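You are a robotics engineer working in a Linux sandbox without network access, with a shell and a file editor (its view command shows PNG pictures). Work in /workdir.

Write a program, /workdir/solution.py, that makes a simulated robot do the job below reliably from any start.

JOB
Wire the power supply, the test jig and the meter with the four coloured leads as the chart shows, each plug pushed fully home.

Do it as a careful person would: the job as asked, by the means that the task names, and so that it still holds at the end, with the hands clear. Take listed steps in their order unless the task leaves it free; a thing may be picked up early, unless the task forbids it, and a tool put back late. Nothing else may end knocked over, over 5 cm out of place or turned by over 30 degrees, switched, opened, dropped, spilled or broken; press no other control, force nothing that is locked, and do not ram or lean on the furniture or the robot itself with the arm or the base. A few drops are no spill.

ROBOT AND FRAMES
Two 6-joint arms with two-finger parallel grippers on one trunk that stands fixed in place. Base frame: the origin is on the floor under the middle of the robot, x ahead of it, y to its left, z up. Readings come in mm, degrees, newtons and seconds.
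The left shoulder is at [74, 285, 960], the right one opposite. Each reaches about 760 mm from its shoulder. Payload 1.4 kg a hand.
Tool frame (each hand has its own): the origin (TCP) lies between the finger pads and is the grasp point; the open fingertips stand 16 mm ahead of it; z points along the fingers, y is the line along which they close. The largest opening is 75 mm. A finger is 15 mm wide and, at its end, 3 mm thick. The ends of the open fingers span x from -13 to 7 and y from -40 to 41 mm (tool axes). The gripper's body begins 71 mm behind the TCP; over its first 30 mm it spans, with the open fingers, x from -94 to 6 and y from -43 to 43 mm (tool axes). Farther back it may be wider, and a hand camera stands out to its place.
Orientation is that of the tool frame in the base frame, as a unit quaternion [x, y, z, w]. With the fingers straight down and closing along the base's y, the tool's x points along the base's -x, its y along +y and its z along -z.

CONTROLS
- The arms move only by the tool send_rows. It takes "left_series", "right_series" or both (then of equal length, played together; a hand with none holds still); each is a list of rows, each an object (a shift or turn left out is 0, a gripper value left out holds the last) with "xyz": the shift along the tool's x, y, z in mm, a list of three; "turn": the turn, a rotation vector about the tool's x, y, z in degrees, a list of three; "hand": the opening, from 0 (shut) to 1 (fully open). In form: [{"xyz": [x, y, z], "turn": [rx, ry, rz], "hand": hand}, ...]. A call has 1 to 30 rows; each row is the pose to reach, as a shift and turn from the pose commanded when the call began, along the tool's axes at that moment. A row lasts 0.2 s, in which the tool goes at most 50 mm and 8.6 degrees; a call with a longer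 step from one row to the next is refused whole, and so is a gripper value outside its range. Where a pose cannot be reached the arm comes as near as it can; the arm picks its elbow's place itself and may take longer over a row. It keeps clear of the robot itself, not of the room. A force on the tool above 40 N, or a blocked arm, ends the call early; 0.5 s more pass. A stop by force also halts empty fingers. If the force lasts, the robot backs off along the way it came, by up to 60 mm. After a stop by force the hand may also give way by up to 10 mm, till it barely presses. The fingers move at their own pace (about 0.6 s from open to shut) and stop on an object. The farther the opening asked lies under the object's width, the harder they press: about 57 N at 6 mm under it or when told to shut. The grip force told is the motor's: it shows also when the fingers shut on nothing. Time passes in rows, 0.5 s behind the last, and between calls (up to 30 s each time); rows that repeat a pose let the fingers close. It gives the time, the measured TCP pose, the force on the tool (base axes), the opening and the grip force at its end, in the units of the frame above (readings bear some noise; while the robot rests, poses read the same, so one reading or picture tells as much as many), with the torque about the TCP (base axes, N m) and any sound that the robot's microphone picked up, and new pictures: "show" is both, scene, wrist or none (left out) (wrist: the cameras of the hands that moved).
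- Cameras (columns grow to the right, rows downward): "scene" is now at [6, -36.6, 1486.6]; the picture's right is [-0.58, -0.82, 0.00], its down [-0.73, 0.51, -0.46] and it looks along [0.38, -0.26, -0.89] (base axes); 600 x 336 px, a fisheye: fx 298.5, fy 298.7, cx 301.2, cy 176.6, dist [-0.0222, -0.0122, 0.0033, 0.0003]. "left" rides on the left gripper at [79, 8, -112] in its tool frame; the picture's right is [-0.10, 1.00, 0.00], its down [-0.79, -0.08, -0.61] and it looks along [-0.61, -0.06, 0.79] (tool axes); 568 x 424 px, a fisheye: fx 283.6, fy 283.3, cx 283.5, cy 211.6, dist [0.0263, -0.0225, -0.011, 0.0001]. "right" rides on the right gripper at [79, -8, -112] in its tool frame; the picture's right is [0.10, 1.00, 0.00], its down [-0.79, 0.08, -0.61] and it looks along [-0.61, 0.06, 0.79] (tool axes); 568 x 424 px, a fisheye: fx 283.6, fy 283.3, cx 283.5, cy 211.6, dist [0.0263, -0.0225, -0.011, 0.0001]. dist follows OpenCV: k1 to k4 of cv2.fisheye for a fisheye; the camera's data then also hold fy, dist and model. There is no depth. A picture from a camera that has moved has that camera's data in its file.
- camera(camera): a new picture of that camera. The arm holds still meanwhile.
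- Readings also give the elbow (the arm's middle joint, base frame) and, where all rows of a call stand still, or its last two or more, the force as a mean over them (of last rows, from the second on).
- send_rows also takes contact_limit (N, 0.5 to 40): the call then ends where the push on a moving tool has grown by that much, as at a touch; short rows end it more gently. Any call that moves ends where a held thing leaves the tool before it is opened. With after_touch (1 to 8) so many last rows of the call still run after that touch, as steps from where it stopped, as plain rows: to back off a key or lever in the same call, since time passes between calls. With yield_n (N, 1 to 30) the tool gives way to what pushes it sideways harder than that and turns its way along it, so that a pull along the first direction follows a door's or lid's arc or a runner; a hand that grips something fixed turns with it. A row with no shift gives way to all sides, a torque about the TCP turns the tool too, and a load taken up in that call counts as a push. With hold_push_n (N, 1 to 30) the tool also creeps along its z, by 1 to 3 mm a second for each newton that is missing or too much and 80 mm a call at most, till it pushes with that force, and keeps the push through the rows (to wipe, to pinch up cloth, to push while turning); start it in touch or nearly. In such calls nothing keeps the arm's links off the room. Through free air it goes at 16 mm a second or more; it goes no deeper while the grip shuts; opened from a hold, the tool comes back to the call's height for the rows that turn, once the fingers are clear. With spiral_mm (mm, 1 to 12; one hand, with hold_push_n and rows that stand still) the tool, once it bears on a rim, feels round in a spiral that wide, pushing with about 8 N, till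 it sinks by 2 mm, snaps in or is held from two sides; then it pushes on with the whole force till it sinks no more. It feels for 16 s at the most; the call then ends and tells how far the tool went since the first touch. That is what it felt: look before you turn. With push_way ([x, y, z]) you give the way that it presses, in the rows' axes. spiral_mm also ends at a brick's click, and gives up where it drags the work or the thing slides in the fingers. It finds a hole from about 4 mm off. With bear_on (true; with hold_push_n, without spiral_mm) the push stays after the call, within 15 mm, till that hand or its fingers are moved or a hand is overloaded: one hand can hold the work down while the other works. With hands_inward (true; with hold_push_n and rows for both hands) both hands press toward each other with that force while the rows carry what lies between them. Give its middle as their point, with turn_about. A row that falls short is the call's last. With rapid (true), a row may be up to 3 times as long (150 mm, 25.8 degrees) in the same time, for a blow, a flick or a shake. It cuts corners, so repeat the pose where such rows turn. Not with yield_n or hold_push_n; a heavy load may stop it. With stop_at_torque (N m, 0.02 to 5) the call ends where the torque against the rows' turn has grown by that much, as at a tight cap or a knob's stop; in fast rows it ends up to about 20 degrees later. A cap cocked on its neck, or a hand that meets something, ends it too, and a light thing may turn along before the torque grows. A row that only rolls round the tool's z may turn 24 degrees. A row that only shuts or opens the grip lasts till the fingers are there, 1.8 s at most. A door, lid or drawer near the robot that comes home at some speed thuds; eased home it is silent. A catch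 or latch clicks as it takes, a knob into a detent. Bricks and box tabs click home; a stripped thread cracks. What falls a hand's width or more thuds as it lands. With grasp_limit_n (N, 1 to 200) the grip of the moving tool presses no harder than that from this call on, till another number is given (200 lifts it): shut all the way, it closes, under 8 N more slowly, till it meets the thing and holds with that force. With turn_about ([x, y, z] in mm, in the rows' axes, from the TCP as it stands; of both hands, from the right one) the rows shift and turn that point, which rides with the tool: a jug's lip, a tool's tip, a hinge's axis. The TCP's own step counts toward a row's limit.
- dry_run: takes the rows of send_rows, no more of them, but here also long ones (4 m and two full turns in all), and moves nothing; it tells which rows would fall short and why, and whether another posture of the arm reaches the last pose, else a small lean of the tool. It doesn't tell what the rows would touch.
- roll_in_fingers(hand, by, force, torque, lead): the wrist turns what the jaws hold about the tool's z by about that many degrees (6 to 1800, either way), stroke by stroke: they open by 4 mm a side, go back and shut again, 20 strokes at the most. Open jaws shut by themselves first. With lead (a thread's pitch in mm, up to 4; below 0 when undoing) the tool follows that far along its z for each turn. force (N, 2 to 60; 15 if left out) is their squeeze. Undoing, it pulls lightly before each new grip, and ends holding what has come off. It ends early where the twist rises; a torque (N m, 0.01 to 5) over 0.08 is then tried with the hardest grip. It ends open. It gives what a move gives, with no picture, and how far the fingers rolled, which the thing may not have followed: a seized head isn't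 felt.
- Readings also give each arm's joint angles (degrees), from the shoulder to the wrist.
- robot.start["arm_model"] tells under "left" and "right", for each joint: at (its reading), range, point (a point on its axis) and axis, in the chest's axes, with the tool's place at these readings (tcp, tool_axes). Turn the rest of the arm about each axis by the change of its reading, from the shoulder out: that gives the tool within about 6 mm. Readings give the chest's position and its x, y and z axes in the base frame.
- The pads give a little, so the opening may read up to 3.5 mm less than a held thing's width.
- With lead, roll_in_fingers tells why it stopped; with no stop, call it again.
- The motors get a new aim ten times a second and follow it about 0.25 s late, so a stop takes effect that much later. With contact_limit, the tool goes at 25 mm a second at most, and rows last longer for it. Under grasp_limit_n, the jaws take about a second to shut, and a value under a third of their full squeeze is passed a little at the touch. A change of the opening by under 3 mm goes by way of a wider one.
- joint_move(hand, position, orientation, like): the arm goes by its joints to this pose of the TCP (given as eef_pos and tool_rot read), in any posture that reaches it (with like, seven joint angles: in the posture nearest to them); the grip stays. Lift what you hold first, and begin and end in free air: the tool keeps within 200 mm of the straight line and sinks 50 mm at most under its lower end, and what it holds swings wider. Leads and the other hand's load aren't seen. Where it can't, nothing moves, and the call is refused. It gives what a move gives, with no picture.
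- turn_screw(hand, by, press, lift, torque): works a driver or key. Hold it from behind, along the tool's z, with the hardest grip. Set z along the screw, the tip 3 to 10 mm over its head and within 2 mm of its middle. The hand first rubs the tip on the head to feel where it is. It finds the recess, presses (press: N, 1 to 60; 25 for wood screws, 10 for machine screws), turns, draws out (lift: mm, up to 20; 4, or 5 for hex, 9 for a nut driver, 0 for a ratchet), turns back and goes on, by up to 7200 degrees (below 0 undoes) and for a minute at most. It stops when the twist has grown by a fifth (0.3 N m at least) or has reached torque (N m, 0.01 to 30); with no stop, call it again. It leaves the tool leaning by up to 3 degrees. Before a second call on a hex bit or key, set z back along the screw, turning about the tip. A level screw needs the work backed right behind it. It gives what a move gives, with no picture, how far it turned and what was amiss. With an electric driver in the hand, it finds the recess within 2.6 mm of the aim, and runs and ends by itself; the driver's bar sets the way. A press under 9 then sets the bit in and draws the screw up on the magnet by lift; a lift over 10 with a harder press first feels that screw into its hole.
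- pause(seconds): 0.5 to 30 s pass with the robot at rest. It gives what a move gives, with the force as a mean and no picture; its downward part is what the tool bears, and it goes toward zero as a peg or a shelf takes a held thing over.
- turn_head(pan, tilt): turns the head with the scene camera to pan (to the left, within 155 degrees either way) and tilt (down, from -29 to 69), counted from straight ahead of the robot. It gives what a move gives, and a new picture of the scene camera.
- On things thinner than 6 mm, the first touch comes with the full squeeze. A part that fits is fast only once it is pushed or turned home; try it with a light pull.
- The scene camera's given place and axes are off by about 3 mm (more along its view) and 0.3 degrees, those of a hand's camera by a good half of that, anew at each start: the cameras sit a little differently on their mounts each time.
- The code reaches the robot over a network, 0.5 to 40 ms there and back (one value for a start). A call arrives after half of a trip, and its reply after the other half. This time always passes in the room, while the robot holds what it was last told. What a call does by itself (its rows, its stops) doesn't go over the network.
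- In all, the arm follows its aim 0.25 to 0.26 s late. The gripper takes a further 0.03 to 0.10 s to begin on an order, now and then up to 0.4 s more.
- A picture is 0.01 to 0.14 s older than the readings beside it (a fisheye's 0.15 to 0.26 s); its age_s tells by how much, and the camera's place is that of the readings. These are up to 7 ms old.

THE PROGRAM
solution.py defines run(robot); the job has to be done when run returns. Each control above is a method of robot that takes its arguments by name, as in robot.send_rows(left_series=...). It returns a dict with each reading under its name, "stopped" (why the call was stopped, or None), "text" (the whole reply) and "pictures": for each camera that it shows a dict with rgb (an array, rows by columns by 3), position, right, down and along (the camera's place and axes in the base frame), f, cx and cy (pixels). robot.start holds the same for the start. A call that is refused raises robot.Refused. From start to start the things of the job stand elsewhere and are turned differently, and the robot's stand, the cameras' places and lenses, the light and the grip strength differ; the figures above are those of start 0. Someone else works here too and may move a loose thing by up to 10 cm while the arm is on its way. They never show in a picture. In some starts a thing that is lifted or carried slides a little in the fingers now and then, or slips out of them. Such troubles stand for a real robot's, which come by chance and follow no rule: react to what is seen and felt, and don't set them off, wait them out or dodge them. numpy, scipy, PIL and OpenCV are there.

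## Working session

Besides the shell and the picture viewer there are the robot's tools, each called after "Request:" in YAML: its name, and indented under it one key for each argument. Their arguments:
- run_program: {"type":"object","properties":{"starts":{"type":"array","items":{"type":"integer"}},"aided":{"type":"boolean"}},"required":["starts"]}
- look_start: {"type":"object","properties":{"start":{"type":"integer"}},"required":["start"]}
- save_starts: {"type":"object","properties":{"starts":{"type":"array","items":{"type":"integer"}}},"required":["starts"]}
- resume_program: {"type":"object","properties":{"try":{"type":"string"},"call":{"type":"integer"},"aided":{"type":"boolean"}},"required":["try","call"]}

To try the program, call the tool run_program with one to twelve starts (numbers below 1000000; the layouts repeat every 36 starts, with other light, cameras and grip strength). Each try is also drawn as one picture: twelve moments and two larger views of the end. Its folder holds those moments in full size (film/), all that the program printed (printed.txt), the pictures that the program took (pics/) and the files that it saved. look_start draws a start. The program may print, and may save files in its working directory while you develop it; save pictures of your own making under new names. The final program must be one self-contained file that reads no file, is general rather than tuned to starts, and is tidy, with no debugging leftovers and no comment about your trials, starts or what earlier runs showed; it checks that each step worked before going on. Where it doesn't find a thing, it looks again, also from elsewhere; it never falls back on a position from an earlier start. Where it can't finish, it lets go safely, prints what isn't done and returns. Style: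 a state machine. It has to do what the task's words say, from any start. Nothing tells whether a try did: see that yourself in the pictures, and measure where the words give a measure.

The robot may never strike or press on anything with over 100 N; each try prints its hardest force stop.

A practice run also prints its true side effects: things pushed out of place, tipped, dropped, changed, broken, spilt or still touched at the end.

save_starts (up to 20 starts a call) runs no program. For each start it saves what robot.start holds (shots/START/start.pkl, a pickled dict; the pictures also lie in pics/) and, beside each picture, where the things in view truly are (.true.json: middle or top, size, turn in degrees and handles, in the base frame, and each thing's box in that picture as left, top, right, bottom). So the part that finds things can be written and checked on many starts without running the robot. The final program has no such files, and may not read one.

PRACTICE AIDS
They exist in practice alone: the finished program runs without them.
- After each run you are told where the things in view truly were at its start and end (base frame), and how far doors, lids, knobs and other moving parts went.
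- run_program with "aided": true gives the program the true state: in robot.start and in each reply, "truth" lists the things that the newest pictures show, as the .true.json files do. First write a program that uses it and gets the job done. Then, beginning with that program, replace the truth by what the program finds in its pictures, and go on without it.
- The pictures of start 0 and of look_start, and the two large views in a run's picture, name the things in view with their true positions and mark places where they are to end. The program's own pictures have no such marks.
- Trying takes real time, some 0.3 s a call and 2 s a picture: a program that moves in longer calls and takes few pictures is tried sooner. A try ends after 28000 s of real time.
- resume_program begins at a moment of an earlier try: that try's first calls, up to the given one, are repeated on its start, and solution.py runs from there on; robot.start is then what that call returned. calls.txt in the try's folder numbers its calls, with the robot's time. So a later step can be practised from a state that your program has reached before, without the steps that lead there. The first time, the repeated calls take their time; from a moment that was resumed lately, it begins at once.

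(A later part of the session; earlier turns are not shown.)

```bash
cd /workdir && ls && wc -l src/*.py && cat src/10_geometry.py src/20_fronts.py
```

```text
__pycache__
dev
pics
runs
shots
solution.py
src
start0
v
  178 src/10_geometry.py
  146 src/20_fronts.py
  166 src/30_plugs.py
   59 src/35_held.py
   19 src/37_seat.py
  322 src/40_arm.py
  502 src/50_job.py
 1392 total
import collections
import enum
import functools
import itertools
import math

import cv2
import numpy as np
from scipy.ndimage import gaussian_filter1d, map_coordinates
from scipy.spatial.transform import Rotation

EX, EY, EZ = np.eye(3)


# --------------------------------------------------------------------------- geometry

def rot(vector):
    """Rotation matrix of a rotation vector in radians."""
    x, y, z = vector
    angle = math.sqrt(x * x + y * y + z * z)
    k = np.array([[0.0, -z, y], [z, 0.0, -x], [-y, x, 0.0]])
    if angle < 1e-8:
        return np.eye(3) + k
    return np.eye(3) + math.sin(angle) / angle * k + (1 - math.cos(angle)) / angle ** 2 * k @ k


def rotvec(matrix):
    return Rotation.from_matrix(matrix).as_rotvec()


def unit(vectors):
    return vectors / np.maximum(np.linalg.norm(vectors, axis=-1, keepdims=True), 1e-12)


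def orthonormal(matrix):
    u, _, vt = np.linalg.svd(matrix)
    return u @ vt


class Pose:
    """A rigid placement: position p in mm and axes R as columns."""

    def __init__(self, p=(0.0, 0.0, 0.0), R=None):
        self.p = np.array(p, float)
        self.R = np.eye(3) if R is None else np.array(R, float)

    def __matmul__(self, other):
        return Pose(self.p + self.R @ other.p, self.R @ other.R)

    def __call__(self, points):
        return np.asarray(points, float) @ self.R.T + self.p

    def inv(self):
        return Pose(-self.R.T @ self.p, self.R.T)

    def moved(self, step):
        """Shifted by step[:3] and turned about its own origin by step[3:], both in the outer axes."""
        return Pose(self.p + step[:3], rot(step[3:]) @ self.R)

    def shifted(self, shift):
        return Pose(self.p + shift, self.R)

    def step_to(self, other):
        return np.r_[other.p - self.p, rotvec(other.R @ self.R.T)]


def spread(mm, degrees):
    """Standard deviations of a pose step."""
    return np.r_[np.broadcast_to(mm, 3), np.radians(np.broadcast_to(degrees, 3))]


def fit_pose(pose, residuals, prior, sigma, scale=0.5, rounds=5):
    """Robust least squares for a pose that is known to lie within sigma of the prior.

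    Gives the pose, its residuals and the information matrix of the residuals alone.
    """
    probe = spread(0.02, 0.005)
    for _ in range(rounds):
        error = residuals(pose)
        jacobian = np.stack([(residuals(pose.moved(d)) - error) / d.sum() for d in np.diag(probe)], axis=1)
        weighted = jacobian.T / (scale ** 2 + error ** 2)
        information = weighted @ jacobian
        pull = weighted @ error + prior.step_to(pose) / sigma ** 2
        pose = pose.moved(-np.linalg.solve(information + np.diag(sigma ** -2.0), pull))
    return pose, residuals(pose), information


class View:
    """A fisheye picture and the pose of the camera that took it."""

    FIELD = math.radians(62)

    def __init__(self, picture, pose=None):
        self.rgb = np.asarray(picture["rgb"], np.float32)
        self.grey = self.rgb.mean(axis=2)
        self.focal = np.array([picture["f"], picture.get("fy", picture["f"])])
        self.centre = np.array([picture["cx"], picture["cy"]])
        self.dist = np.asarray(picture.get("dist", np.zeros(4)), float)
        axes = orthonormal(np.array([picture["right"], picture["down"], picture["along"]], float).T)
        self.told = Pose(picture["position"], axes)
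        self.pose = pose or self.told
        self.located = False
        self.maps = None
        self.blind = np.zeros(self.grey.shape, np.uint8)

    def _stretch(self, angle):
        k, a = self.dist, angle * angle
        return 1 + a * (k[0] + a * (k[1] + a * (k[2] + a * k[3])))

    def project(self, points, pose=None):
        pose = pose or self.pose
        local = (np.asarray(points, float) - pose.p) @ pose.R
        radius = np.maximum(np.hypot(local[..., 0], local[..., 1]), 1e-9)
        angle = np.arctan2(radius, local[..., 2])
        stretch = self._stretch(np.minimum(angle, 1.3))
        return self.centre + self.focal * local[..., :2] * (angle * stretch / radius)[..., None]

    def rays(self, pixels, pose=None):
        flat = (np.asarray(pixels, float) - self.centre) / self.focal
        radius = np.maximum(np.linalg.norm(flat, axis=-1), 1e-9)
        angle = radius
        for _ in range(6):
            angle = radius / self._stretch(angle)
        local = np.concatenate([flat * (np.sin(angle) / radius)[..., None], np.cos(angle)[..., None]], axis=-1)
        return local @ (pose or self.pose).R.T

    def on_level(self, pixels, height):
        """Where the rays through these pixels meet a level plane."""
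        rays = self.rays(pixels)
        return self.pose.p + rays * ((height - self.pose.p[2]) / np.minimum(rays[..., 2], -1e-3))[..., None]

    def covers(self, pixels, margin=4):
        size = np.array(self.grey.shape[::-1])
        inside = ((pixels >= margin) & (pixels < size - margin - 1)).all(axis=-1)
        return inside & (np.linalg.norm((pixels - self.centre) / self.focal, axis=-1) < self.FIELD)

    def block(self, corners):
        """Marks what lies behind the convex body with these corners as hidden."""
        cv2.fillConvexPoly(self.blind, cv2.convexHull(np.rint(self.project(corners)).astype(np.int32)), 1)

    def shows(self, pixels):
        return self.covers(pixels) & (sample(self.blind, pixels) == 0)

    def flatten(self, image, origin, across, down, size):
        """The image as it would look on a plane, with the plane's points and which of them are in view."""
        columns, rows = np.meshgrid(np.arange(size[0]), np.arange(size[1]))
        points = np.asarray(origin, float) + columns[..., None] * across + rows[..., None] * down
        pixels = self.project(points).astype(np.float32)
        flat = cv2.remap(image, pixels[..., 0], pixels[..., 1], cv2.INTER_LINEAR, borderMode=cv2.BORDER_REPLICATE)
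        return flat, points, self.shows(pixels)


def sample(image, pixels):
    return map_coordinates(image, [pixels[..., 1], pixels[..., 0]], order=1, mode="nearest")


def find_edges(image, pixels, normals, reach):
    """The steepest rise of the image along each normal within reach pixels: its place and its slope."""
    offsets = np.arange(-reach - 2, reach + 2.01, 0.5)
    line = pixels[:, None] + offsets[None, :, None] * normals[:, None]
    sideways = normals[:, None, ::-1] * [1, -1]
    profile = sum(sample(image, line + k * sideways) for k in (-1, 0, 1)) / 3
    slope = 2 * gaussian_filter1d(profile, 1.6, axis=1, order=1)
    best = slope[:, 4:-4].argmax(axis=1) + 4
    before, peak, after = (slope[np.arange(len(best)), best + k] for k in (-1, 0, 1))
    fraction = np.clip(0.5 * (before - after) / np.minimum(before - 2 * peak + after, -1e-9), -1, 1)
    found = pixels + (offsets[best] + 0.5 * fraction)[:, None] * normals
    return found, np.where((peak >= before) & (peak >= after), peak, 0.0)


def edge_normals(view, points, tangents, toward, pose=None):
    """Pixels of edge points and the unit normals of the edges in the picture, on the side of toward."""
    pixels = view.project(points, pose)
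    normals = unit(view.project(points + 0.3 * tangents, pose) - pixels)[:, ::-1] * [1, -1]
    side = ((view.project(points + 0.3 * toward, pose) - pixels) * normals).sum(axis=1)
    return pixels, normals * np.where(side < 0, -1, 1)[:, None]


# --------------------------------------------------------------------------- the instruments
# Bench frame: the origin lies on the bench under the jig's middle socket, x points into the
# instruments' fronts, y to the left and z up. All that follows is reckoned in this frame.

SOCKET_HEIGHT = 45.0
FOOT_HEIGHT = 2.0
RING_RADIUS = 9.57
SOCKET_Y = {"5 V": 330.0, "0 V": 275.0, "24 V": 220.0,
            "IN -": 100.0, "IN +": 50.0, "A": 0.0, "B": -50.0, "C": -100.0,
            "VOLT": -220.0, "AMP": -275.0, "COM": -330.0}
SOCKETS = np.array([[0.0, y, SOCKET_HEIGHT] for y in SOCKET_Y.values()])
FRONTS = ((180.0, 370.0), (-133.0, 133.0), (-370.0, -180.0))
DISPLAYS = ((248.3, 358.8), (-301.7, -191.2))
DISPLAY_Z = (83.9, 116.2)
RING, FOOT, DISPLAY = range(3)


def front_edges():
    """Points on the edges that show on the fronts, the way to their brighter side, and their kind."""
    edges = []
    for centre in SOCKETS:
        for angle in np.arange(16) * np.pi / 8:
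            outward = math.cos(angle) * EY + math.sin(angle) * EZ
            edges.append((centre + RING_RADIUS * outward, -outward, RING))
    for low, high in FRONTS:
        edges += [(y * EY + FOOT_HEIGHT * EZ, -EZ, FOOT) for y in np.arange(low + 12, high - 10, 10)]
    for low, high in DISPLAYS:
        for z, inward in zip(DISPLAY_Z, (EZ, -EZ)):
            edges += [(y * EY + z * EZ, inward, DISPLAY) for y in np.linspace(low + 6, high - 6, 12)]
        for y, inward in ((low, EY), (high, -EY)):
            edges += [(y * EY + z * EZ, inward, DISPLAY) for z in np.linspace(DISPLAY_Z[0] + 5, DISPLAY_Z[1] - 5, 5)]
    return tuple(np.array(column) for column in zip(*edges))


EDGE_POINTS, EDGE_TOWARD, EDGE_KIND = front_edges()


def socket_at(name):
    return np.array([0.0, SOCKET_Y[name], SOCKET_HEIGHT])


class Fix:
    """A camera pose found from the fronts, with the count of the edge points that bear it out."""

    def __init__(self, pose, information, ring_points, other_points):
        self.pose, self.information = pose, information
        self.ring_points, self.other_points = ring_points, other_points
        self.support = ring_points + other_points

    @property
    def sound(self):
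        return self.ring_points >= 26 and self.other_points >= 12


def track_fronts(view, pose, prior, sigma, reaches=(5, 3, 2)):
    """Draws a rough camera pose onto the edges of the fronts."""
    green = view.rgb[..., 1]
    for reach in reaches:
        pixels, normals = edge_normals(view, EDGE_POINTS, np.cross(EDGE_TOWARD, EX), EDGE_TOWARD, pose)
        found, slope = find_edges(green, pixels, normals, reach)
        good = view.covers(pixels) & (slope > 3.0)
        if good.sum() < 20:
            return Fix(pose, np.zeros((6, 6)), 0, 0)
        points, found, normals = EDGE_POINTS[good], found[good], normals[good]
        pose, error, information = fit_pose(
            pose, lambda trial: ((view.project(points, trial) - found) * normals).sum(axis=1),
            prior, sigma, scale=0.25 * reach)
    close = EDGE_KIND[good][np.abs(error) < 0.6]
    return Fix(pose, information, int((close == RING).sum()), int((close != RING).sum()))


def find_rings(view):
    """Pixels of the white socket rings in a hand's picture whose pose is roughly known."""
    flat, points, seen = view.flatten(view.grey, (0, 430, SOCKET_HEIGHT + 70), -EY, -EZ, (860, 140))
    flat = np.log(flat + 15)
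    radius = np.hypot(*np.mgrid[-15:16, -15:16])
    masks = ((radius > 3.5) & (radius < 8), radius < 2, (radius > 11.5) & (radius < 14))
    kernels = [(mask / mask.sum()).astype(np.float32) for mask in masks]
    ring, hole, around = (cv2.filter2D(flat, -1, kernel) for kernel in kernels)
    unevenness = np.sqrt(np.maximum(cv2.filter2D(flat * flat, -1, kernels[0]) - ring * ring, 0))
    score = np.minimum(2 * (ring - hole), ring - around) - unevenness
    peaks = (score == cv2.dilate(score, np.ones((25, 25)))) & (score > 0.08) & seen
    order = np.argsort(-score[peaks])[:14]
    return view.project(points[peaks][order])


def locate_hand_camera(view, sigma):
    """Finds the pose of a hand's camera, known to within sigma of view.pose, from the fronts."""
    prior = view.pose
    rings = find_rings(view)
    rays, bearings = view.rays(rings), unit(SOCKETS - prior.p)
    gate = 3 * (sigma[3:].max() + sigma[:3].max() / np.linalg.norm(SOCKETS - prior.p, axis=1))
    pairs = np.argwhere(np.arccos(np.clip(rays @ bearings.T, -1, 1)) < gate)
    guesses = {}
    for (ring_a, socket_a), (ring_b, socket_b) in itertools.combinations(pairs, 2):
        if ring_a == ring_b or socket_a == socket_b:
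            continue
        if any({(ring_a, socket_a), (ring_b, socket_b)} <= matches for matches in guesses):
            continue
        pose, matches = prior, np.array([(ring_a, socket_a), (ring_b, socket_b)])
        for tolerance in (14, 5):
            pose, _, _ = fit_pose(pose, lambda trial: (view.project(SOCKETS[matches[:, 1]], trial)
                                                       - rings[matches[:, 0]]).ravel(), prior, sigma, 2.0, 3)
            gaps = np.linalg.norm(rings[:, None] - view.project(SOCKETS, pose), axis=2)
            matches = np.argwhere(gaps < tolerance)
            if len(matches) < 2:
                break
        surprise = ((prior.step_to(pose) / sigma) ** 2).sum()
        if len(matches) >= 2 and surprise < 60:
            guesses[frozenset(map(tuple, matches))] = (len(matches) - surprise / 12, pose)
    starts = [pose for _, pose in sorted(guesses.values(), key=lambda guess: -guess[0])[:3]] + [prior]
    fixes = [track_fronts(view, pose, prior, sigma) for pose in starts]
    best = max(fixes, key=lambda fix: fix.support - ((prior.step_to(fix.pose) / sigma) ** 2).sum())
    return best if best.sound else None


def locate_bench(view):
    """The bench frame in the base frame, from a head picture that shows the instruments."""
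    pitch = 2.0
    log = np.log(view.rgb + 10)
    brightness = log.mean(axis=2)
    blobs = np.clip(cv2.GaussianBlur(brightness, (0, 0), 1.3) - cv2.GaussianBlur(brightness, (0, 0), 3.0), -0.1, 0.1)
    greenness = cv2.GaussianBlur(log[..., 1] - log[..., 2], (0, 0), 1.0)
    greenness = np.clip(greenness - np.median(greenness), 0, 0.15)
    displays = np.array([[0, y, np.mean(DISPLAY_Z)] for ends in DISPLAYS for y in np.linspace(*ends, 8)[1:-1]])
    layers = ((blobs, SOCKETS), (0.5 * greenness, displays))
    size, border = (760, 520), (255, 180)
    best = (-np.inf, None)
    for top in np.arange(680.0, 801.0, 10.0):
        flats = [view.flatten(image, (1060, 760, top + points[0, 2]), -pitch * EY, -pitch * EX, size)[0]
                 for image, points in layers]
        for yaw in np.radians(np.arange(-15, 15.1, 1.0)):
            total = 0
            for flat, (_, points) in zip(flats, layers):
                for dx, dy, _ in np.rint(points @ rot(yaw * EZ).T / pitch).astype(int):
                    total = total + flat[border[1] - dx:size[1] - border[1] - dx,
                                         border[0] - dy:size[0] - border[0] - dy]
            row, column = np.unravel_index(total.argmax(), total.shape)
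            if total[row, column] > best[0]:
                origin = (1060 - pitch * (row + border[1]), 760 - pitch * (column + border[0]), top)
                best = (total[row, column], Pose(origin, rot(yaw * EZ)))
    rough = best[1].inv() @ view.pose
    fix = track_fronts(view, rough, rough, spread(15.0, (0.3, 0.05, 1.0)), reaches=(2, 2, 1.5))
    return view.pose @ fix.pose.inv() if fix.ring_points >= 70 and fix.other_points >= 60 else None
```

```bash
cd /workdir && cat src/30_plugs.py src/35_held.py src/37_seat.py
```

```text
# --------------------------------------------------------------------------- the plugs
# Plug frame: the origin is the middle of the body's front face, x runs along the pin.

BODY_LENGTH, HALF_WIDTH, BEVEL, PIN_LENGTH, SLEEVE_LENGTH = 26.0, 6.15, 0.8, 16.0, 10.0
BODY_CENTRE = np.array([-BODY_LENGTH / 2, 0.0, 0.0])
BODY_HALF = np.array([BODY_LENGTH / 2, HALF_WIDTH, HALF_WIDTH])
PIN_TIP = PIN_LENGTH * EX
HOME = -2.0    # the bench's x at which the body's front stands when the plug is home


def body_edges():
    """Points along the twelve edges of a plug's body, their tangents and the normals of the faces beside them."""
    edges, core = [], BODY_HALF - BEVEL
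    for along in range(3):
        a, b = [axis for axis in range(3) if axis != along]
        for sign_a, sign_b in itertools.product((-1, 1), repeat=2):
            first, second, tangent = sign_a * np.eye(3)[a], sign_b * np.eye(3)[b], np.eye(3)[along]
            for share in np.linspace(-0.85, 0.85, 12 if along == 0 else 6):
                edges.append((BODY_CENTRE + core * (first + second + share * tangent), tangent, first, second))
    return tuple(np.array(column) for column in zip(*edges))


BODY_EDGES = body_edges()


def outline(eye):
    """The body's outline from an eye in the plug frame: points, tangents and outward normals."""
    points, tangents, first, second = BODY_EDGES
    sight = eye - points
    rim = (sight * first).sum(axis=1) * (sight * second).sum(axis=1) < 0
    outward = unit(np.cross(tangents[rim], sight[rim]))
    outward *= np.sign((outward * (first + second)[rim]).sum(axis=1))[:, None]
    points = points[rim] + BEVEL * outward
    sleeve = np.linspace(-BODY_LENGTH - SLEEVE_LENGTH - 10, -BODY_LENGTH, 8)[:, None] * EX
    misses = np.linalg.norm(np.cross(unit(eye - points)[:, None], sleeve - points[:, None]), axis=2)
    clear = (misses > np.linspace(2.5, 4.2, 8)).all(axis=1)
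    return points[clear], tangents[rim][clear], outward[clear]


def colour_maps(view):
    """For each lead's colour, a map that is near 0 on the bare bench and near 1 on that colour."""
    if view.maps is None:
        spots = np.array([[x, y, 0.0] for x in np.arange(-260, -10, 12) for y in np.arange(-420, 421, 12)])
        pixels = view.project(spots)
        values = view.rgb[tuple(np.rint(pixels[view.covers(pixels)]).astype(int).T[::-1])].reshape(-1, 3)
        if len(values) < 20:
            values = view.rgb[::8, ::8].reshape(-1, 3)
        light = values[values.sum(axis=1) >= np.median(values.sum(axis=1))]
        red, green, blue = np.moveaxis(np.log(view.rgb / np.median(light, axis=0) + 0.08), -1, 0)
        view.maps = {"red": (red - green) / 1.1,
                     "blue": (blue - red) / 1.1,
                     "yellow": (green - blue) / 1.3,
                     "black": -np.maximum(np.maximum(red, green), blue) / 1.2}
    return view.maps


def fit_plug(views, colour, pose, sigma, reaches=(4, 2.5, 1.5)):
    """Draws a rough plug pose onto the body's outline. Gives the pose and the share of the outline found."""
    prior = pose
    for reach in reaches:
        matches, sought = [], 0
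        for view in views:
            points, tangents, outward = outline(pose.inv()(view.pose.p))
            pixels, normals = edge_normals(view, pose(points), tangents @ pose.R.T, -outward @ pose.R.T)
            found, slope = find_edges(colour_maps(view)[colour], pixels, normals, reach)
            visible = view.shows(pixels)
            good = visible & (slope > 0.04)
            matches.append((view, points[good], found[good], normals[good]))
            sought += visible.sum()
        if sum(len(match[1]) for match in matches) < 8:
            return pose, 0.0
        pose, error, _ = fit_pose(
            pose, lambda trial: np.concatenate([((view.project(trial(points)) - found) * normals).sum(axis=1)
                                                for view, points, found, normals in matches]),
            prior, sigma, scale=0.3 * reach)
    return pose, (np.abs(error) < 0.8).sum() / sought


def lying(x, y, heading):
    return Pose((x, y, HALF_WIDTH), rot(heading * EZ))


def heading_of(pose):
    return math.atan2(pose.R[1, 0], pose.R[0, 0])


def likeness(view, colour):
    """A colour's map for finding plugs. Black is told from its surroundings, since shade and gloss both change it."""
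    maps = colour_maps(view)
    if colour != "black":
        return np.maximum(maps[colour], -0.1)
    darkness = cv2.morphologyEx(cv2.GaussianBlur(maps["black"], (0, 0), 0.5), cv2.MORPH_TOPHAT, np.ones((35, 35)))
    tint = np.max([maps[other] for other in maps if other != "black"], axis=0)
    return 1.6 * darkness * np.clip(1.5 - 3 * tint, 0, 1)


def lead_map(view, spared=None):
    """Where a picture shows any lead but the spared one."""
    maps = dict(colour_maps(view))
    darkness = cv2.GaussianBlur(-np.log(view.rgb + 10).min(axis=2) / 1.2, (0, 0), 0.6)
    maps["black"] = cv2.morphologyEx(darkness, cv2.MORPH_TOPHAT, np.ones((19, 19)))
    shown = np.max([image for colour, image in maps.items() if colour != spared], axis=0) > 0.33
    if spared is not None:
        others = np.max([image for colour, image in maps.items() if colour not in (spared, "black")], axis=0) > 0.33
        own = ((maps[spared] > 0.33) & ~(others & (spared == "black"))).astype(np.uint8)
        shown &= cv2.dilate(own, np.ones((5, 5), np.uint8)) == 0
    return shown.astype(np.float32)


def lanes(rear, front, inner, outer):
    """Points, one to each square millimetre, on two strips on either side of a plug's axis."""
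    return np.array([(x, side * y, 0.0) for x in np.arange(rear, front) for y in np.arange(inner, outer)
                     for side in (-1, 1)])


def match_plug(view, image, centre, hidden):
    """The lying plug that best explains a patch of colour near this point, and how well it does."""
    grain = np.linalg.norm(centre - view.pose.p) / view.focal[0]    # mm to a pixel
    margin = max(2.0, 1.2 * grain)
    offsets = np.arange(-12, 12.1, 2.0) / grain
    shifts = np.stack(np.meshgrid(offsets, offsets), axis=-1).reshape(-1, 1, 2)
    sleeve = (-BODY_LENGTH - np.array([3.0, 6.0, 9.0, 12.0, 16.0, 20.0]))[:, None] * EX
    ahead = np.array([5.0, 9.0, 19.0, 22.0, 25.0])[:, None] * EX
    best = (-np.inf, None)
    for heading in np.radians(np.arange(0, 360, 7.5)):
        pose = lying(*(centre - rot(heading * EZ) @ BODY_CENTRE)[:2], heading)
        points, _, outward = outline(pose.inv()(view.pose.p))
        inner, outer, behind, before = (view.project(pose(spots)) + shifts for spots in
                                        (points - margin * outward, points + margin * outward, sleeve, ahead))
        contrast = np.clip(sample(image, inner) - sample(image, outer), -0.2, 0.7)
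        contrast = np.sort(np.where(sample(hidden, inner) > 0.5, np.maximum(contrast, 0.25), contrast), axis=1)
        score = (contrast.mean(axis=1) + contrast[:, :len(points) // 3].mean(axis=1)) / 2
        score += 0.2 * np.clip(sample(image, behind).mean(axis=1) - sample(image, before).mean(axis=1), -0.5, 0.5)
        if score.max() > best[0]:
            middle = view.on_level(view.project(centre) + shifts[score.argmax(), 0], HALF_WIDTH)
            best = (score.max(), pose.shifted(middle - centre))
    return best


def on_bench(points, bench):
    """Whether these points lie on the free part of the bench, before the instruments and the things beside them."""
    x, y = points[..., 0], np.abs(points[..., 1])
    return (bench(points)[..., 0] > 215) & (y < 640) & (x < np.where(y > 410, -45, -8))


def find_plugs(view, colour, bench):
    """The plugs of one colour that lie on the bench in a picture, each with its score, the clearest first."""
    pitch = 1.5
    image = likeness(view, colour)
    flat, points, seen = view.flatten(np.minimum(image, 0.75), (10, 750, HALF_WIDTH), -pitch * EY, -pitch * EX,
                                      (1000, 270))
    radius = pitch * np.hypot(*np.mgrid[-18:19, -18:19])
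    core, around = (cv2.filter2D(flat, -1, (mask / mask.sum()).astype(np.float32))
                    for mask in (radius < 6.1, (radius > 20) & (radius < 27)))
    blob = core - around
    peaks = (blob == cv2.dilate(blob, np.ones((13, 13)))) & (blob > 0.18) & seen & on_bench(points, bench)
    centres = points[peaks][np.argsort(-blob[peaks])][:10]
    hidden = lead_map(view, colour)
    found = []
    for score, pose in sorted((match_plug(view, image, centre, hidden) for centre in centres), key=lambda m: -m[0]):
        centre = pose(BODY_CENTRE)
        if on_bench(centre, bench) and all(np.linalg.norm(centre - other(BODY_CENTRE)) > 18 for _, other in found):
            found.append((score, pose))
    return found


def held_edges():
    """The outline of a held plug in its own hand's camera (top, bottom, sides): points, tangents, inward ways."""
    shares = np.linspace(-0.7, 0.7, 8)[:, None] * HALF_WIDTH
    corners = np.array([-0.8, -0.7, -0.6, -0.5, 0.5, 0.6, 0.7, 0.8])[:, None] * HALF_WIDTH
    rear, top, side = -BODY_LENGTH * EX, HALF_WIDTH * EZ, HALF_WIDTH * EY
    edges = ((top + shares * EY, EY, -EZ), (rear - top + corners * EY, EY, EZ),
             (rear + side + shares * EZ, EZ, -EY), (rear - side + shares * EZ, EZ, EY))
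    return tuple(np.array(column) for column in zip(*edges))


HELD_POINTS, HELD_TANGENTS, HELD_INWARD = held_edges()
HELD_PIVOT = np.array([5.0 - BODY_LENGTH, 0.0, 0.0])


def edge_profiles(view, layers, pose, points, tangents, inward, offsets):
    """The mean inward slopes of some images across straight edges, at offsets in pixels, and the edges' normals."""
    count = points.shape[1]
    pixels, normals = edge_normals(view, pose(points.reshape(-1, 3)), np.repeat(tangents, count, axis=0) @ pose.R.T,
                                   np.repeat(inward, count, axis=0) @ pose.R.T)
    pixels, normals = pixels.reshape(-1, count, 2), normals.reshape(-1, count, 2)
    lines = pixels[:, :, None] + offsets[:, None] * normals[:, :, None]
    profiles = np.array([sample(layer, lines).mean(axis=1) for layer in layers])
    pitch = offsets[1] - offsets[0]
    return gaussian_filter1d(profiles, 0.7 / pitch, axis=2, order=1) / pitch, unit(normals.mean(axis=1))


def fit_held(view, colour, guess, sigma):
    """The pose of the plug between the fingers, near a guess, and how clearly each of its edges shows."""
    maps = colour_maps(view)
    layers = [maps[colour] + 0.3 * maps["black"]] + list(np.moveaxis(view.rgb, -1, 0))
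    offsets, steps = np.arange(-22, 22.1, 0.25), np.linspace(-3, 3, 37)
    trials = np.stack(np.meshgrid(steps, steps, steps), axis=-1).reshape(-1, 3)
    middles = HELD_POINTS.mean(axis=1)
    pose = guess
    for doubt in (sigma, np.minimum(sigma, (0.3, 0.4, 1.5))):
        slopes, normals = edge_profiles(view, layers, pose, HELD_POINTS, HELD_TANGENTS, HELD_INWARD, offsets)
        clarity, steepness = slopes[0], np.linalg.norm(slopes[1:], axis=0)
        effects = np.stack([((view.project(slid(pose, change)(middles)) - view.project(pose(middles)))
                             * normals).sum(axis=1) for change in np.eye(3)], axis=1)
        places = (trials * doubt) @ effects.T
        merit = sum(np.sqrt(np.clip(np.interp(places[:, k], offsets, clarity[k], 0, 0), 0, 0.3))
                    for k in range(len(middles)))
        best = (merit - 0.015 * (trials ** 2).sum(axis=1)).argmax()
        near = np.abs(offsets - places[best][:, None]) < 1.3
        found = offsets[np.where(near, steepness, 0).argmax(axis=1)]
        clear = np.where(near, clarity, 0).max(axis=1)
        weights = np.minimum(clear / 0.12, 1.0) / 0.3
        change = np.linalg.lstsq(np.vstack([effects * weights[:, None], np.diag(1 / doubt)]),
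                                 np.r_[found * weights, 0, 0, 0], rcond=None)[0]
        pose = slid(pose, change)
    return pose, clear, found - effects @ change


def slid(pose, change):
    """A plug's pose after it has slid sideways and upward by so many mm and nosed down by so many degrees."""
    turn = rot(math.radians(change[2]) * EY)
    return pose @ Pose(HELD_PIVOT - turn @ HELD_PIVOT + (0.0, change[0], change[1]), turn)


def seat_gap(view, socket, roll):
    """How far a plug stands out from its home, by the white of the ring that shows over it in a view from above.

    An empty socket gives the ring's whole height, and a hidden ring gives None.
    """
    heights, across = np.arange(13.0, -13.0, -0.25), np.array([-4.0, -3.0, 3.0, 4.0])
    centre = socket_at(socket) + HOME * EX
    pixels = view.project(centre + heights[:, None, None] * EZ + across[:, None] * EY)
    white = sample(view.rgb.min(axis=2), pixels).mean(axis=1)
    peak = np.where(np.abs(heights - 6) < 3.5, white, 0).argmax()
    floor = white[peak:].min()
    if not (view.located and view.shows(pixels).all() and white[peak] > 1.3 * floor + 4):
        return None
    edge = heights[peak + np.argmax(white[peak:] < 0.6 * floor + 0.4 * white[peak])]
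    top = (HALF_WIDTH - 3.5 * abs(math.sin(roll)) * (abs(roll) > 0.5)) / math.cos(roll)
    sight = view.pose.p - centre
    return (top - edge) * -sight[0] / sight[2]
```

```bash
cd /workdir && cat src/40_arm.py
```

```text
# --------------------------------------------------------------------------- the arms

JOINTS = [0, 1, 3, 4, 5, 6]    # the readings list a third joint that never turns
FULL_OPENING = 75.0
STIFFNESS = np.array([80e3, 80e3, 80e3, 10e3, 10e3, 10e3])    # N mm to a radian
FINGER = np.array([(9, 0, 19), (9, 7, 19), (-4, 0, 19), (-11, 0, 8), (-58, 0, -38), (9, 26, -45), (9, 26, -70)], float)
BODY_ROOM = 21.0    # mm that the hand keeps from the trunk
ROW_MM, ROW_ANGLE, MAX_ROWS = 45.0, math.radians(8.0), 30


def tool_axes(heading, lean):
    """Tool axes with the fingers leaning forward from straight down toward a heading, both in radians."""
    return rot(heading * EZ) @ rot(-lean * EY) @ np.diag([-1.0, 1.0, -1.0])


class Chain:
    """The kinematics of one arm as its motors read it, in the base frame."""

    def __init__(self, start, side):
        model = start["arm_model"][side]
        chest = Pose(start["chest position"], orthonormal(np.array(start["chest axes"], float).T))
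        self.home = np.radians(model["at"])[JOINTS]
        self.limits = np.radians(model["range"])[JOINTS]
        self.points = chest(model["point"])[JOINTS]
        self.axes = unit(np.array(model["axis"], float)[JOINTS] @ chest.R.T)
        self.tool = chest @ Pose(model["tcp"], orthonormal(np.array(model["tool_axes"], float).T))

    def forward(self, joints):
        """The tool's pose and its Jacobian."""
        link, axes, points = Pose(), [], []
        for axis, point, angle in zip(self.axes, self.points, joints - self.home):
            axes.append(link.R @ axis)
            points.append(link(point))
            turn = rot(axis * angle)
            link = link @ Pose(point - turn @ point, turn)
        tool = link @ self.tool
        return tool, np.vstack([np.cross(axes, tool.p - np.array(points)).T, np.array(axes).T])

    def clip(self, joints):
        return np.clip(joints, self.limits[:, 0] + 0.05, self.limits[:, 1] - 0.05)

    def inverse(self, goal, joints):
        weight = np.repeat([1.0, 200.0], 3)
        for _ in range(30):
            tool, jacobian = self.forward(joints)
            jacobian = jacobian * weight[:, None]
            step = np.linalg.solve(jacobian.T @ jacobian + 4 * np.eye(6), jacobian.T @ (weight * tool.step_to(goal)))
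            largest = np.abs(step).max()
            joints = joints + step * min(1.0, 0.3 / max(largest, 1e-9))
            if largest < 1e-5:
                break
        return joints


class Friction:
    """Estimates, joint by joint, how far the command must lead the joint for it to move either way."""

    GAIN = 0.04

    def __init__(self):
        self.bias = np.radians([0.0, -0.2, -0.2, -0.12, 0.0, 0.0])
        self.band = np.radians([0.38, 1.38, 0.98, 0.9, 0.75, 0.66])

    def lead(self, ways):
        return self.bias + ways * self.band

    def learn(self, ways, lag):
        """Takes in the lag after a free move that ended with the joints going these ways."""
        surprise = np.abs(ways) * np.clip(lag - self.lead(ways), -0.5 * self.band, 0.5 * self.band)
        self.bias = self.bias + self.GAIN * surprise
        self.band = self.band + self.GAIN * surprise * ways


class Arm:
    """One arm, steered in the bench frame by a model that every hand picture of the fronts corrects.

    The model's errors are: joint zeros, joint play, the arm's mount and the tool's mount.
    """

    DOUBT = np.r_[np.radians([2.0] * 6), np.radians([0.15] + [0.06] * 5), spread(8.0, 0.5), spread(4.0, 1.5)]
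    SCATTER = spread(0.5, (0.1, 0.15, 0.1))

    def __init__(self, link, side):
        self.link, self.side = link, side
        self.sign = 1.0 if side == "left" else -1.0
        self.chain = Chain(link.reply, side)
        self.friction = Friction()
        self.bench = Pose()
        self.errors = np.zeros(24)
        self.covariance = np.diag(self.DOUBT ** 2)
        self.slack = np.zeros(6)
        self.middle = None    # where the fingers meet along the y of the tool, as its camera has it
        self.joints = self._read_joints()
        self.command, self.adrift = self.reading, False
        self.mount = self.reading.inv() @ View(link.reply["pictures"][side]).told

    # ---- readings

    def told(self, name):
        return self.link.reply[f"{self.side}_{name}"]

    @property
    def reading(self):
        return Pose(self.told("eef_pos"), Rotation.from_quat(self.told("tool_rot")).as_matrix())

    @property
    def lag(self):
        return self.chain.inverse(self.command, self.joints) - self.joints

    def _read_joints(self):
        return self.chain.inverse(self.reading, np.radians(self.told("joint angles"))[JOINTS])

    def refresh(self):
        joints = self._read_joints()
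        play = np.maximum(self.errors[6:12], math.radians(0.05))
        self.slack = np.clip(self.slack + (joints - self.joints) / play, -1, 1)
        self.joints = joints

    # ---- the corrected model

    def true_pose(self, joints, slack=0.0, errors=None):
        errors = self.errors if errors is None else errors
        tool, _ = self.chain.forward(joints + errors[:6] - slack * errors[6:12])
        return Pose().moved(errors[12:18]) @ self.bench.inv() @ tool @ Pose().moved(errors[18:])

    @property
    def pose(self):
        return self.true_pose(self.joints, self.slack)

    def joints_for(self, pose, near=None):
        errors = self.errors
        tool = self.bench @ Pose().moved(errors[12:18]).inv() @ pose @ Pose().moved(errors[18:]).inv()
        return self.chain.inverse(tool, (self.joints if near is None else near) + errors[:6]) - errors[:6]

    def look(self):
        """A hand picture with the camera's pose as found from the fronts, or else as the model has it."""
        view = View(self.link.call("camera", camera=self.side)["pictures"][self.side])
        view.pose = self.pose @ self.mount
        probe = 1e-3 * self.DOUBT
        jacobian = np.stack([view.pose.step_to(self.true_pose(self.joints, self.slack, self.errors + d) @ self.mount)
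                             for d in np.diag(probe)], axis=1) / probe
        doubt = jacobian @ self.covariance @ jacobian.T + np.diag(self.SCATTER ** 2)
        sigma = np.sqrt(np.diag(doubt))
        fix = None
        if sigma[:3].max() < 2.0:
            fix = track_fronts(view, view.pose, view.pose, 2 * sigma)
        if fix is None or fix.ring_points < 40 or not fix.sound:
            fix = locate_hand_camera(view, sigma + spread(2.0, 0.5))
        view.located = fix is not None
        if view.located:
            noise = np.linalg.inv(fix.information + np.diag(spread(30.0, 10.0) ** -2.0))
            surprise = view.pose.step_to(fix.pose)
            weighted = np.linalg.solve(doubt + noise, surprise)
            gain = self.covariance @ jacobian.T
            self.errors = self.errors + gain @ weighted
            self.covariance = (self.covariance - gain @ np.linalg.solve(doubt + noise, gain.T)
                               + np.diag((0.01 * self.DOUBT) ** 2))
            view.pose = view.pose.moved(doubt @ weighted)
        view.tool = view.pose @ self.mount.inv()
        for side in (-1, 1):
            view.block(view.tool((FINGER + self.told("opening") / 2 * EY) * [1, side, 1]))
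        return view

    # ---- moving

    def rows(self, commands):
        steps = [self.command.inv() @ command for command in commands]
        return [{"xyz": step.p.tolist(), "turn": np.degrees(rotvec(step.R)).tolist()} for step in steps]

    def reaches(self, poses, spare=4.0):
        """Whether the arm can go through these poses with so many degrees to spare in each joint."""
        away = self.bench(poses[0].p) - self.chain.points[0]
        joints = np.r_[math.atan2(away[1], away[0]) * self.chain.axes[0, 2], np.radians([40, 80, 40, 90, 0])]
        commands = []
        for pose in poses:
            joints = self.joints_for(pose, joints)
            room = np.abs(joints[:, None] - self.chain.limits).min() * (self.chain.clip(joints) == joints).all()
            if room < math.radians(spare) or np.linalg.norm(self.true_pose(joints).p - pose.p) > 1.0:
                return False
            if joints[2] < math.radians(30):
                return False
            commands.append(self.chain.forward(joints)[0])
        commands += [command.shifted(-(BODY_ROOM + spare) * EX) for command in commands]
        return "fall short" not in self.link.call("dry_run", **{f"{self.side}_series": self.rows(commands)})["text"]

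    def send(self, commands, opening=None, **options):
        """Plays commanded poses, given in the base frame. Tells whether they ran to their end."""
        steps = []
        for goal in commands:
            last = steps[-1] if steps else self.command
            step = last.step_to(goal)
            count = math.ceil(max(np.linalg.norm(step[:3]) / ROW_MM, np.linalg.norm(step[3:]) / ROW_ANGLE, 1e-6))
            steps += [last.moved(step * k / count) for k in range(1, count + 1)]
        for first in range(0, len(steps), MAX_ROWS):
            batch = steps[first:first + MAX_ROWS]
            rows = self.rows(batch)
            if opening is not None:
                rows = [dict(row, hand=opening / FULL_OPENING) for row in rows]
            reply = self.link.call("send_rows", **{f"{self.side}_series": rows}, **options)
            self.command = batch[-1]
            if reply["stopped"]:
                for arm in self.link.arms:
                    arm.command, arm.adrift = arm.reading, True
                return False
            if "out of reach" in reply["text"]:
                self.command, self.adrift = self.reading, True
                return False
        return True

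    def follow(self, path, opening=None, rest=2, free=True, **options):
        """Takes the joints along a path. The command leads each joint by its friction."""
        steps = np.diff([self.joints] + list(path), axis=0)
        ways = np.zeros_like(steps)
        ahead = np.cumsum(steps[::-1], axis=0)[::-1]
        for k in range(len(steps)):
            window = ahead[k] - (ahead[k + 4] if k + 4 < len(steps) else 0)
            ways[k] = np.where(np.abs(window) > math.radians(0.03), np.sign(window), ways[k - 1])
        leads = [self.friction.lead(way) for way in ways]
        aims = [joints + lead for joints, lead in zip(path, leads)]
        change = leads[0] - self.lag
        if np.abs(change).max() > math.radians(0.3):
            slack = np.clip(change, -0.3 * self.friction.band, 0.3 * self.friction.band)
            aims = [self.joints + leads[0] - slack, (self.joints + aims[0] + leads[0] - slack) / 2] + aims
        done = self.send([self.chain.forward(aim)[0] for aim in aims + aims[-1:] * rest], opening, **options)
        if done and free and rest and not self.adrift:
            travel = np.where(ways == ways[-1], steps, 0).sum(axis=0)
            self.friction.learn(ways[-1] * (np.abs(travel) > math.radians(0.5)), self.lag)
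        return done

    def route(self, poses, speed):
        """Joint angles, row by row, along straight lines through these poses, easing off at the end."""
        poses = [self.pose] + list(poses)
        steps = [a.step_to(b) for a, b in zip(poses, poses[1:])]
        lengths = [max(np.linalg.norm(step[:3]), 400 * np.linalg.norm(step[3:]), 1e-6) for step in steps]
        marks = np.r_[0, np.cumsum(lengths)]
        places, stride = [marks[-1]], min(0.2 * speed, marks[-1] / 8, 4.0)
        while places[0] > 1.3 * stride:
            places.insert(0, places[0] - stride)
            stride = min(0.2 * speed, 2 * stride)
        path = []
        for place in places:
            k = min(np.searchsorted(marks, place), len(steps)) - 1
            pose = poses[k].moved(steps[k] * (place - marks[k]) / lengths[k])
            path.append(self.chain.clip(self.joints_for(pose, path[-1] if path else None)))
        return path

    def go(self, *poses, speed=150.0, **options):
        """Moves the tool along straight lines through poses in the bench frame, at speed mm a second."""
        path = self.route(poses, speed)
        slack, last = self.slack, self.joints - self.slack * self.errors[6:12]
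        for k, joints in enumerate(path):
            slack = np.where(np.abs(joints - last) > math.radians(0.004), np.sign(joints - last), slack)
            path[k], last = joints + slack * self.errors[6:12], joints
        return self.follow(path, **options)

    def lower_to(self, goal, tolerance=(2.5, 1.8, 1.8), tries=4):
        """Comes down onto a pose; after a miss it rises a little and comes down again with the miss allowed for."""
        allowance, ahead = np.zeros(3), unit(np.cross(goal.R[:, 1], EZ))
        for attempt in range(tries):
            if attempt:
                self.go(goal.shifted(allowance + 12 * EZ), speed=30, free=False)
            if not self.go(goal.shifted(allowance), speed=25, free=False):
                break
            miss = self.pose.p - goal.p
            if (np.abs([miss @ ahead, miss @ goal.R[:, 1], miss[2]]) < tolerance).all():
                return True
            allowance = np.clip(allowance - 0.6 * miss, (-5, -5, -2.5), 5)
        return False

    def jacobian(self, point):
        """How a point of the tool and the tool's axes move in the bench frame with each joint."""
        tool, jacobian = self.chain.forward(self.joints + self.errors[:6])
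        jacobian[:3] += np.cross(jacobian[3:].T, tool.R @ point).T
        return np.vstack([self.bench.R.T @ jacobian[:3], self.bench.R.T @ jacobian[3:]])

    def load(self, force, point):
        """How far the command must lead the joints for a point of the tool to push with this force."""
        return self.jacobian(point)[:3].T @ force / STIFFNESS

    def press(self, point, force, advance, axes):
        """Pushes along the bench's x with a point of the tool, ready to follow by advance mm, and keeps these axes."""
        ways = np.sign(np.linalg.solve(self.jacobian(point), np.r_[advance, np.zeros(5)]))
        aim = (self.joints_for(Pose(self.pose.p + advance * EX, axes))
               + self.friction.lead(ways) + self.load(force * EX, point))
        now = self.joints + self.lag
        count = 3 + int(np.abs(aim - now).max() / math.radians(3))
        shares = np.minimum(np.arange(1, count + 3) / count, 1.0)
        return self.send([self.chain.forward(now + share * (aim - now))[0] for share in shares])

    def grip(self, opening, rows=4, **options):
        self.send([self.command] * rows, opening, **options)

    def recover(self):
        """Makes the commanded pose known again after a call that fell short; the hand has to be in free air."""
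        if self.adrift:
            pose = self.reading
            try:
                self.link.call("joint_move", hand=self.side, position=pose.p.tolist(),
                               orientation=Rotation.from_matrix(pose.R).as_quat().tolist())
                self.command, self.adrift = pose, False
            except self.link.robot.Refused:
                pass


class Link:
    """The way to the robot; it keeps the newest readings and counts the plugs' sounds."""

    def __init__(self, robot):
        self.robot, self.reply = robot, robot.start
        self.sounds = collections.Counter()
        self.arms = [Arm(self, side) for side in ("left", "right")]

    def call(self, name, **arguments):
        reply = getattr(self.robot, name)(**arguments)
        if "left_eef_pos" in reply:
            self.reply = reply
            self.sounds.update(sound for sound in ("snap", "pop") if sound in str(reply.get("heard")))
            for arm in self.arms:
                arm.refresh()
        return reply
```

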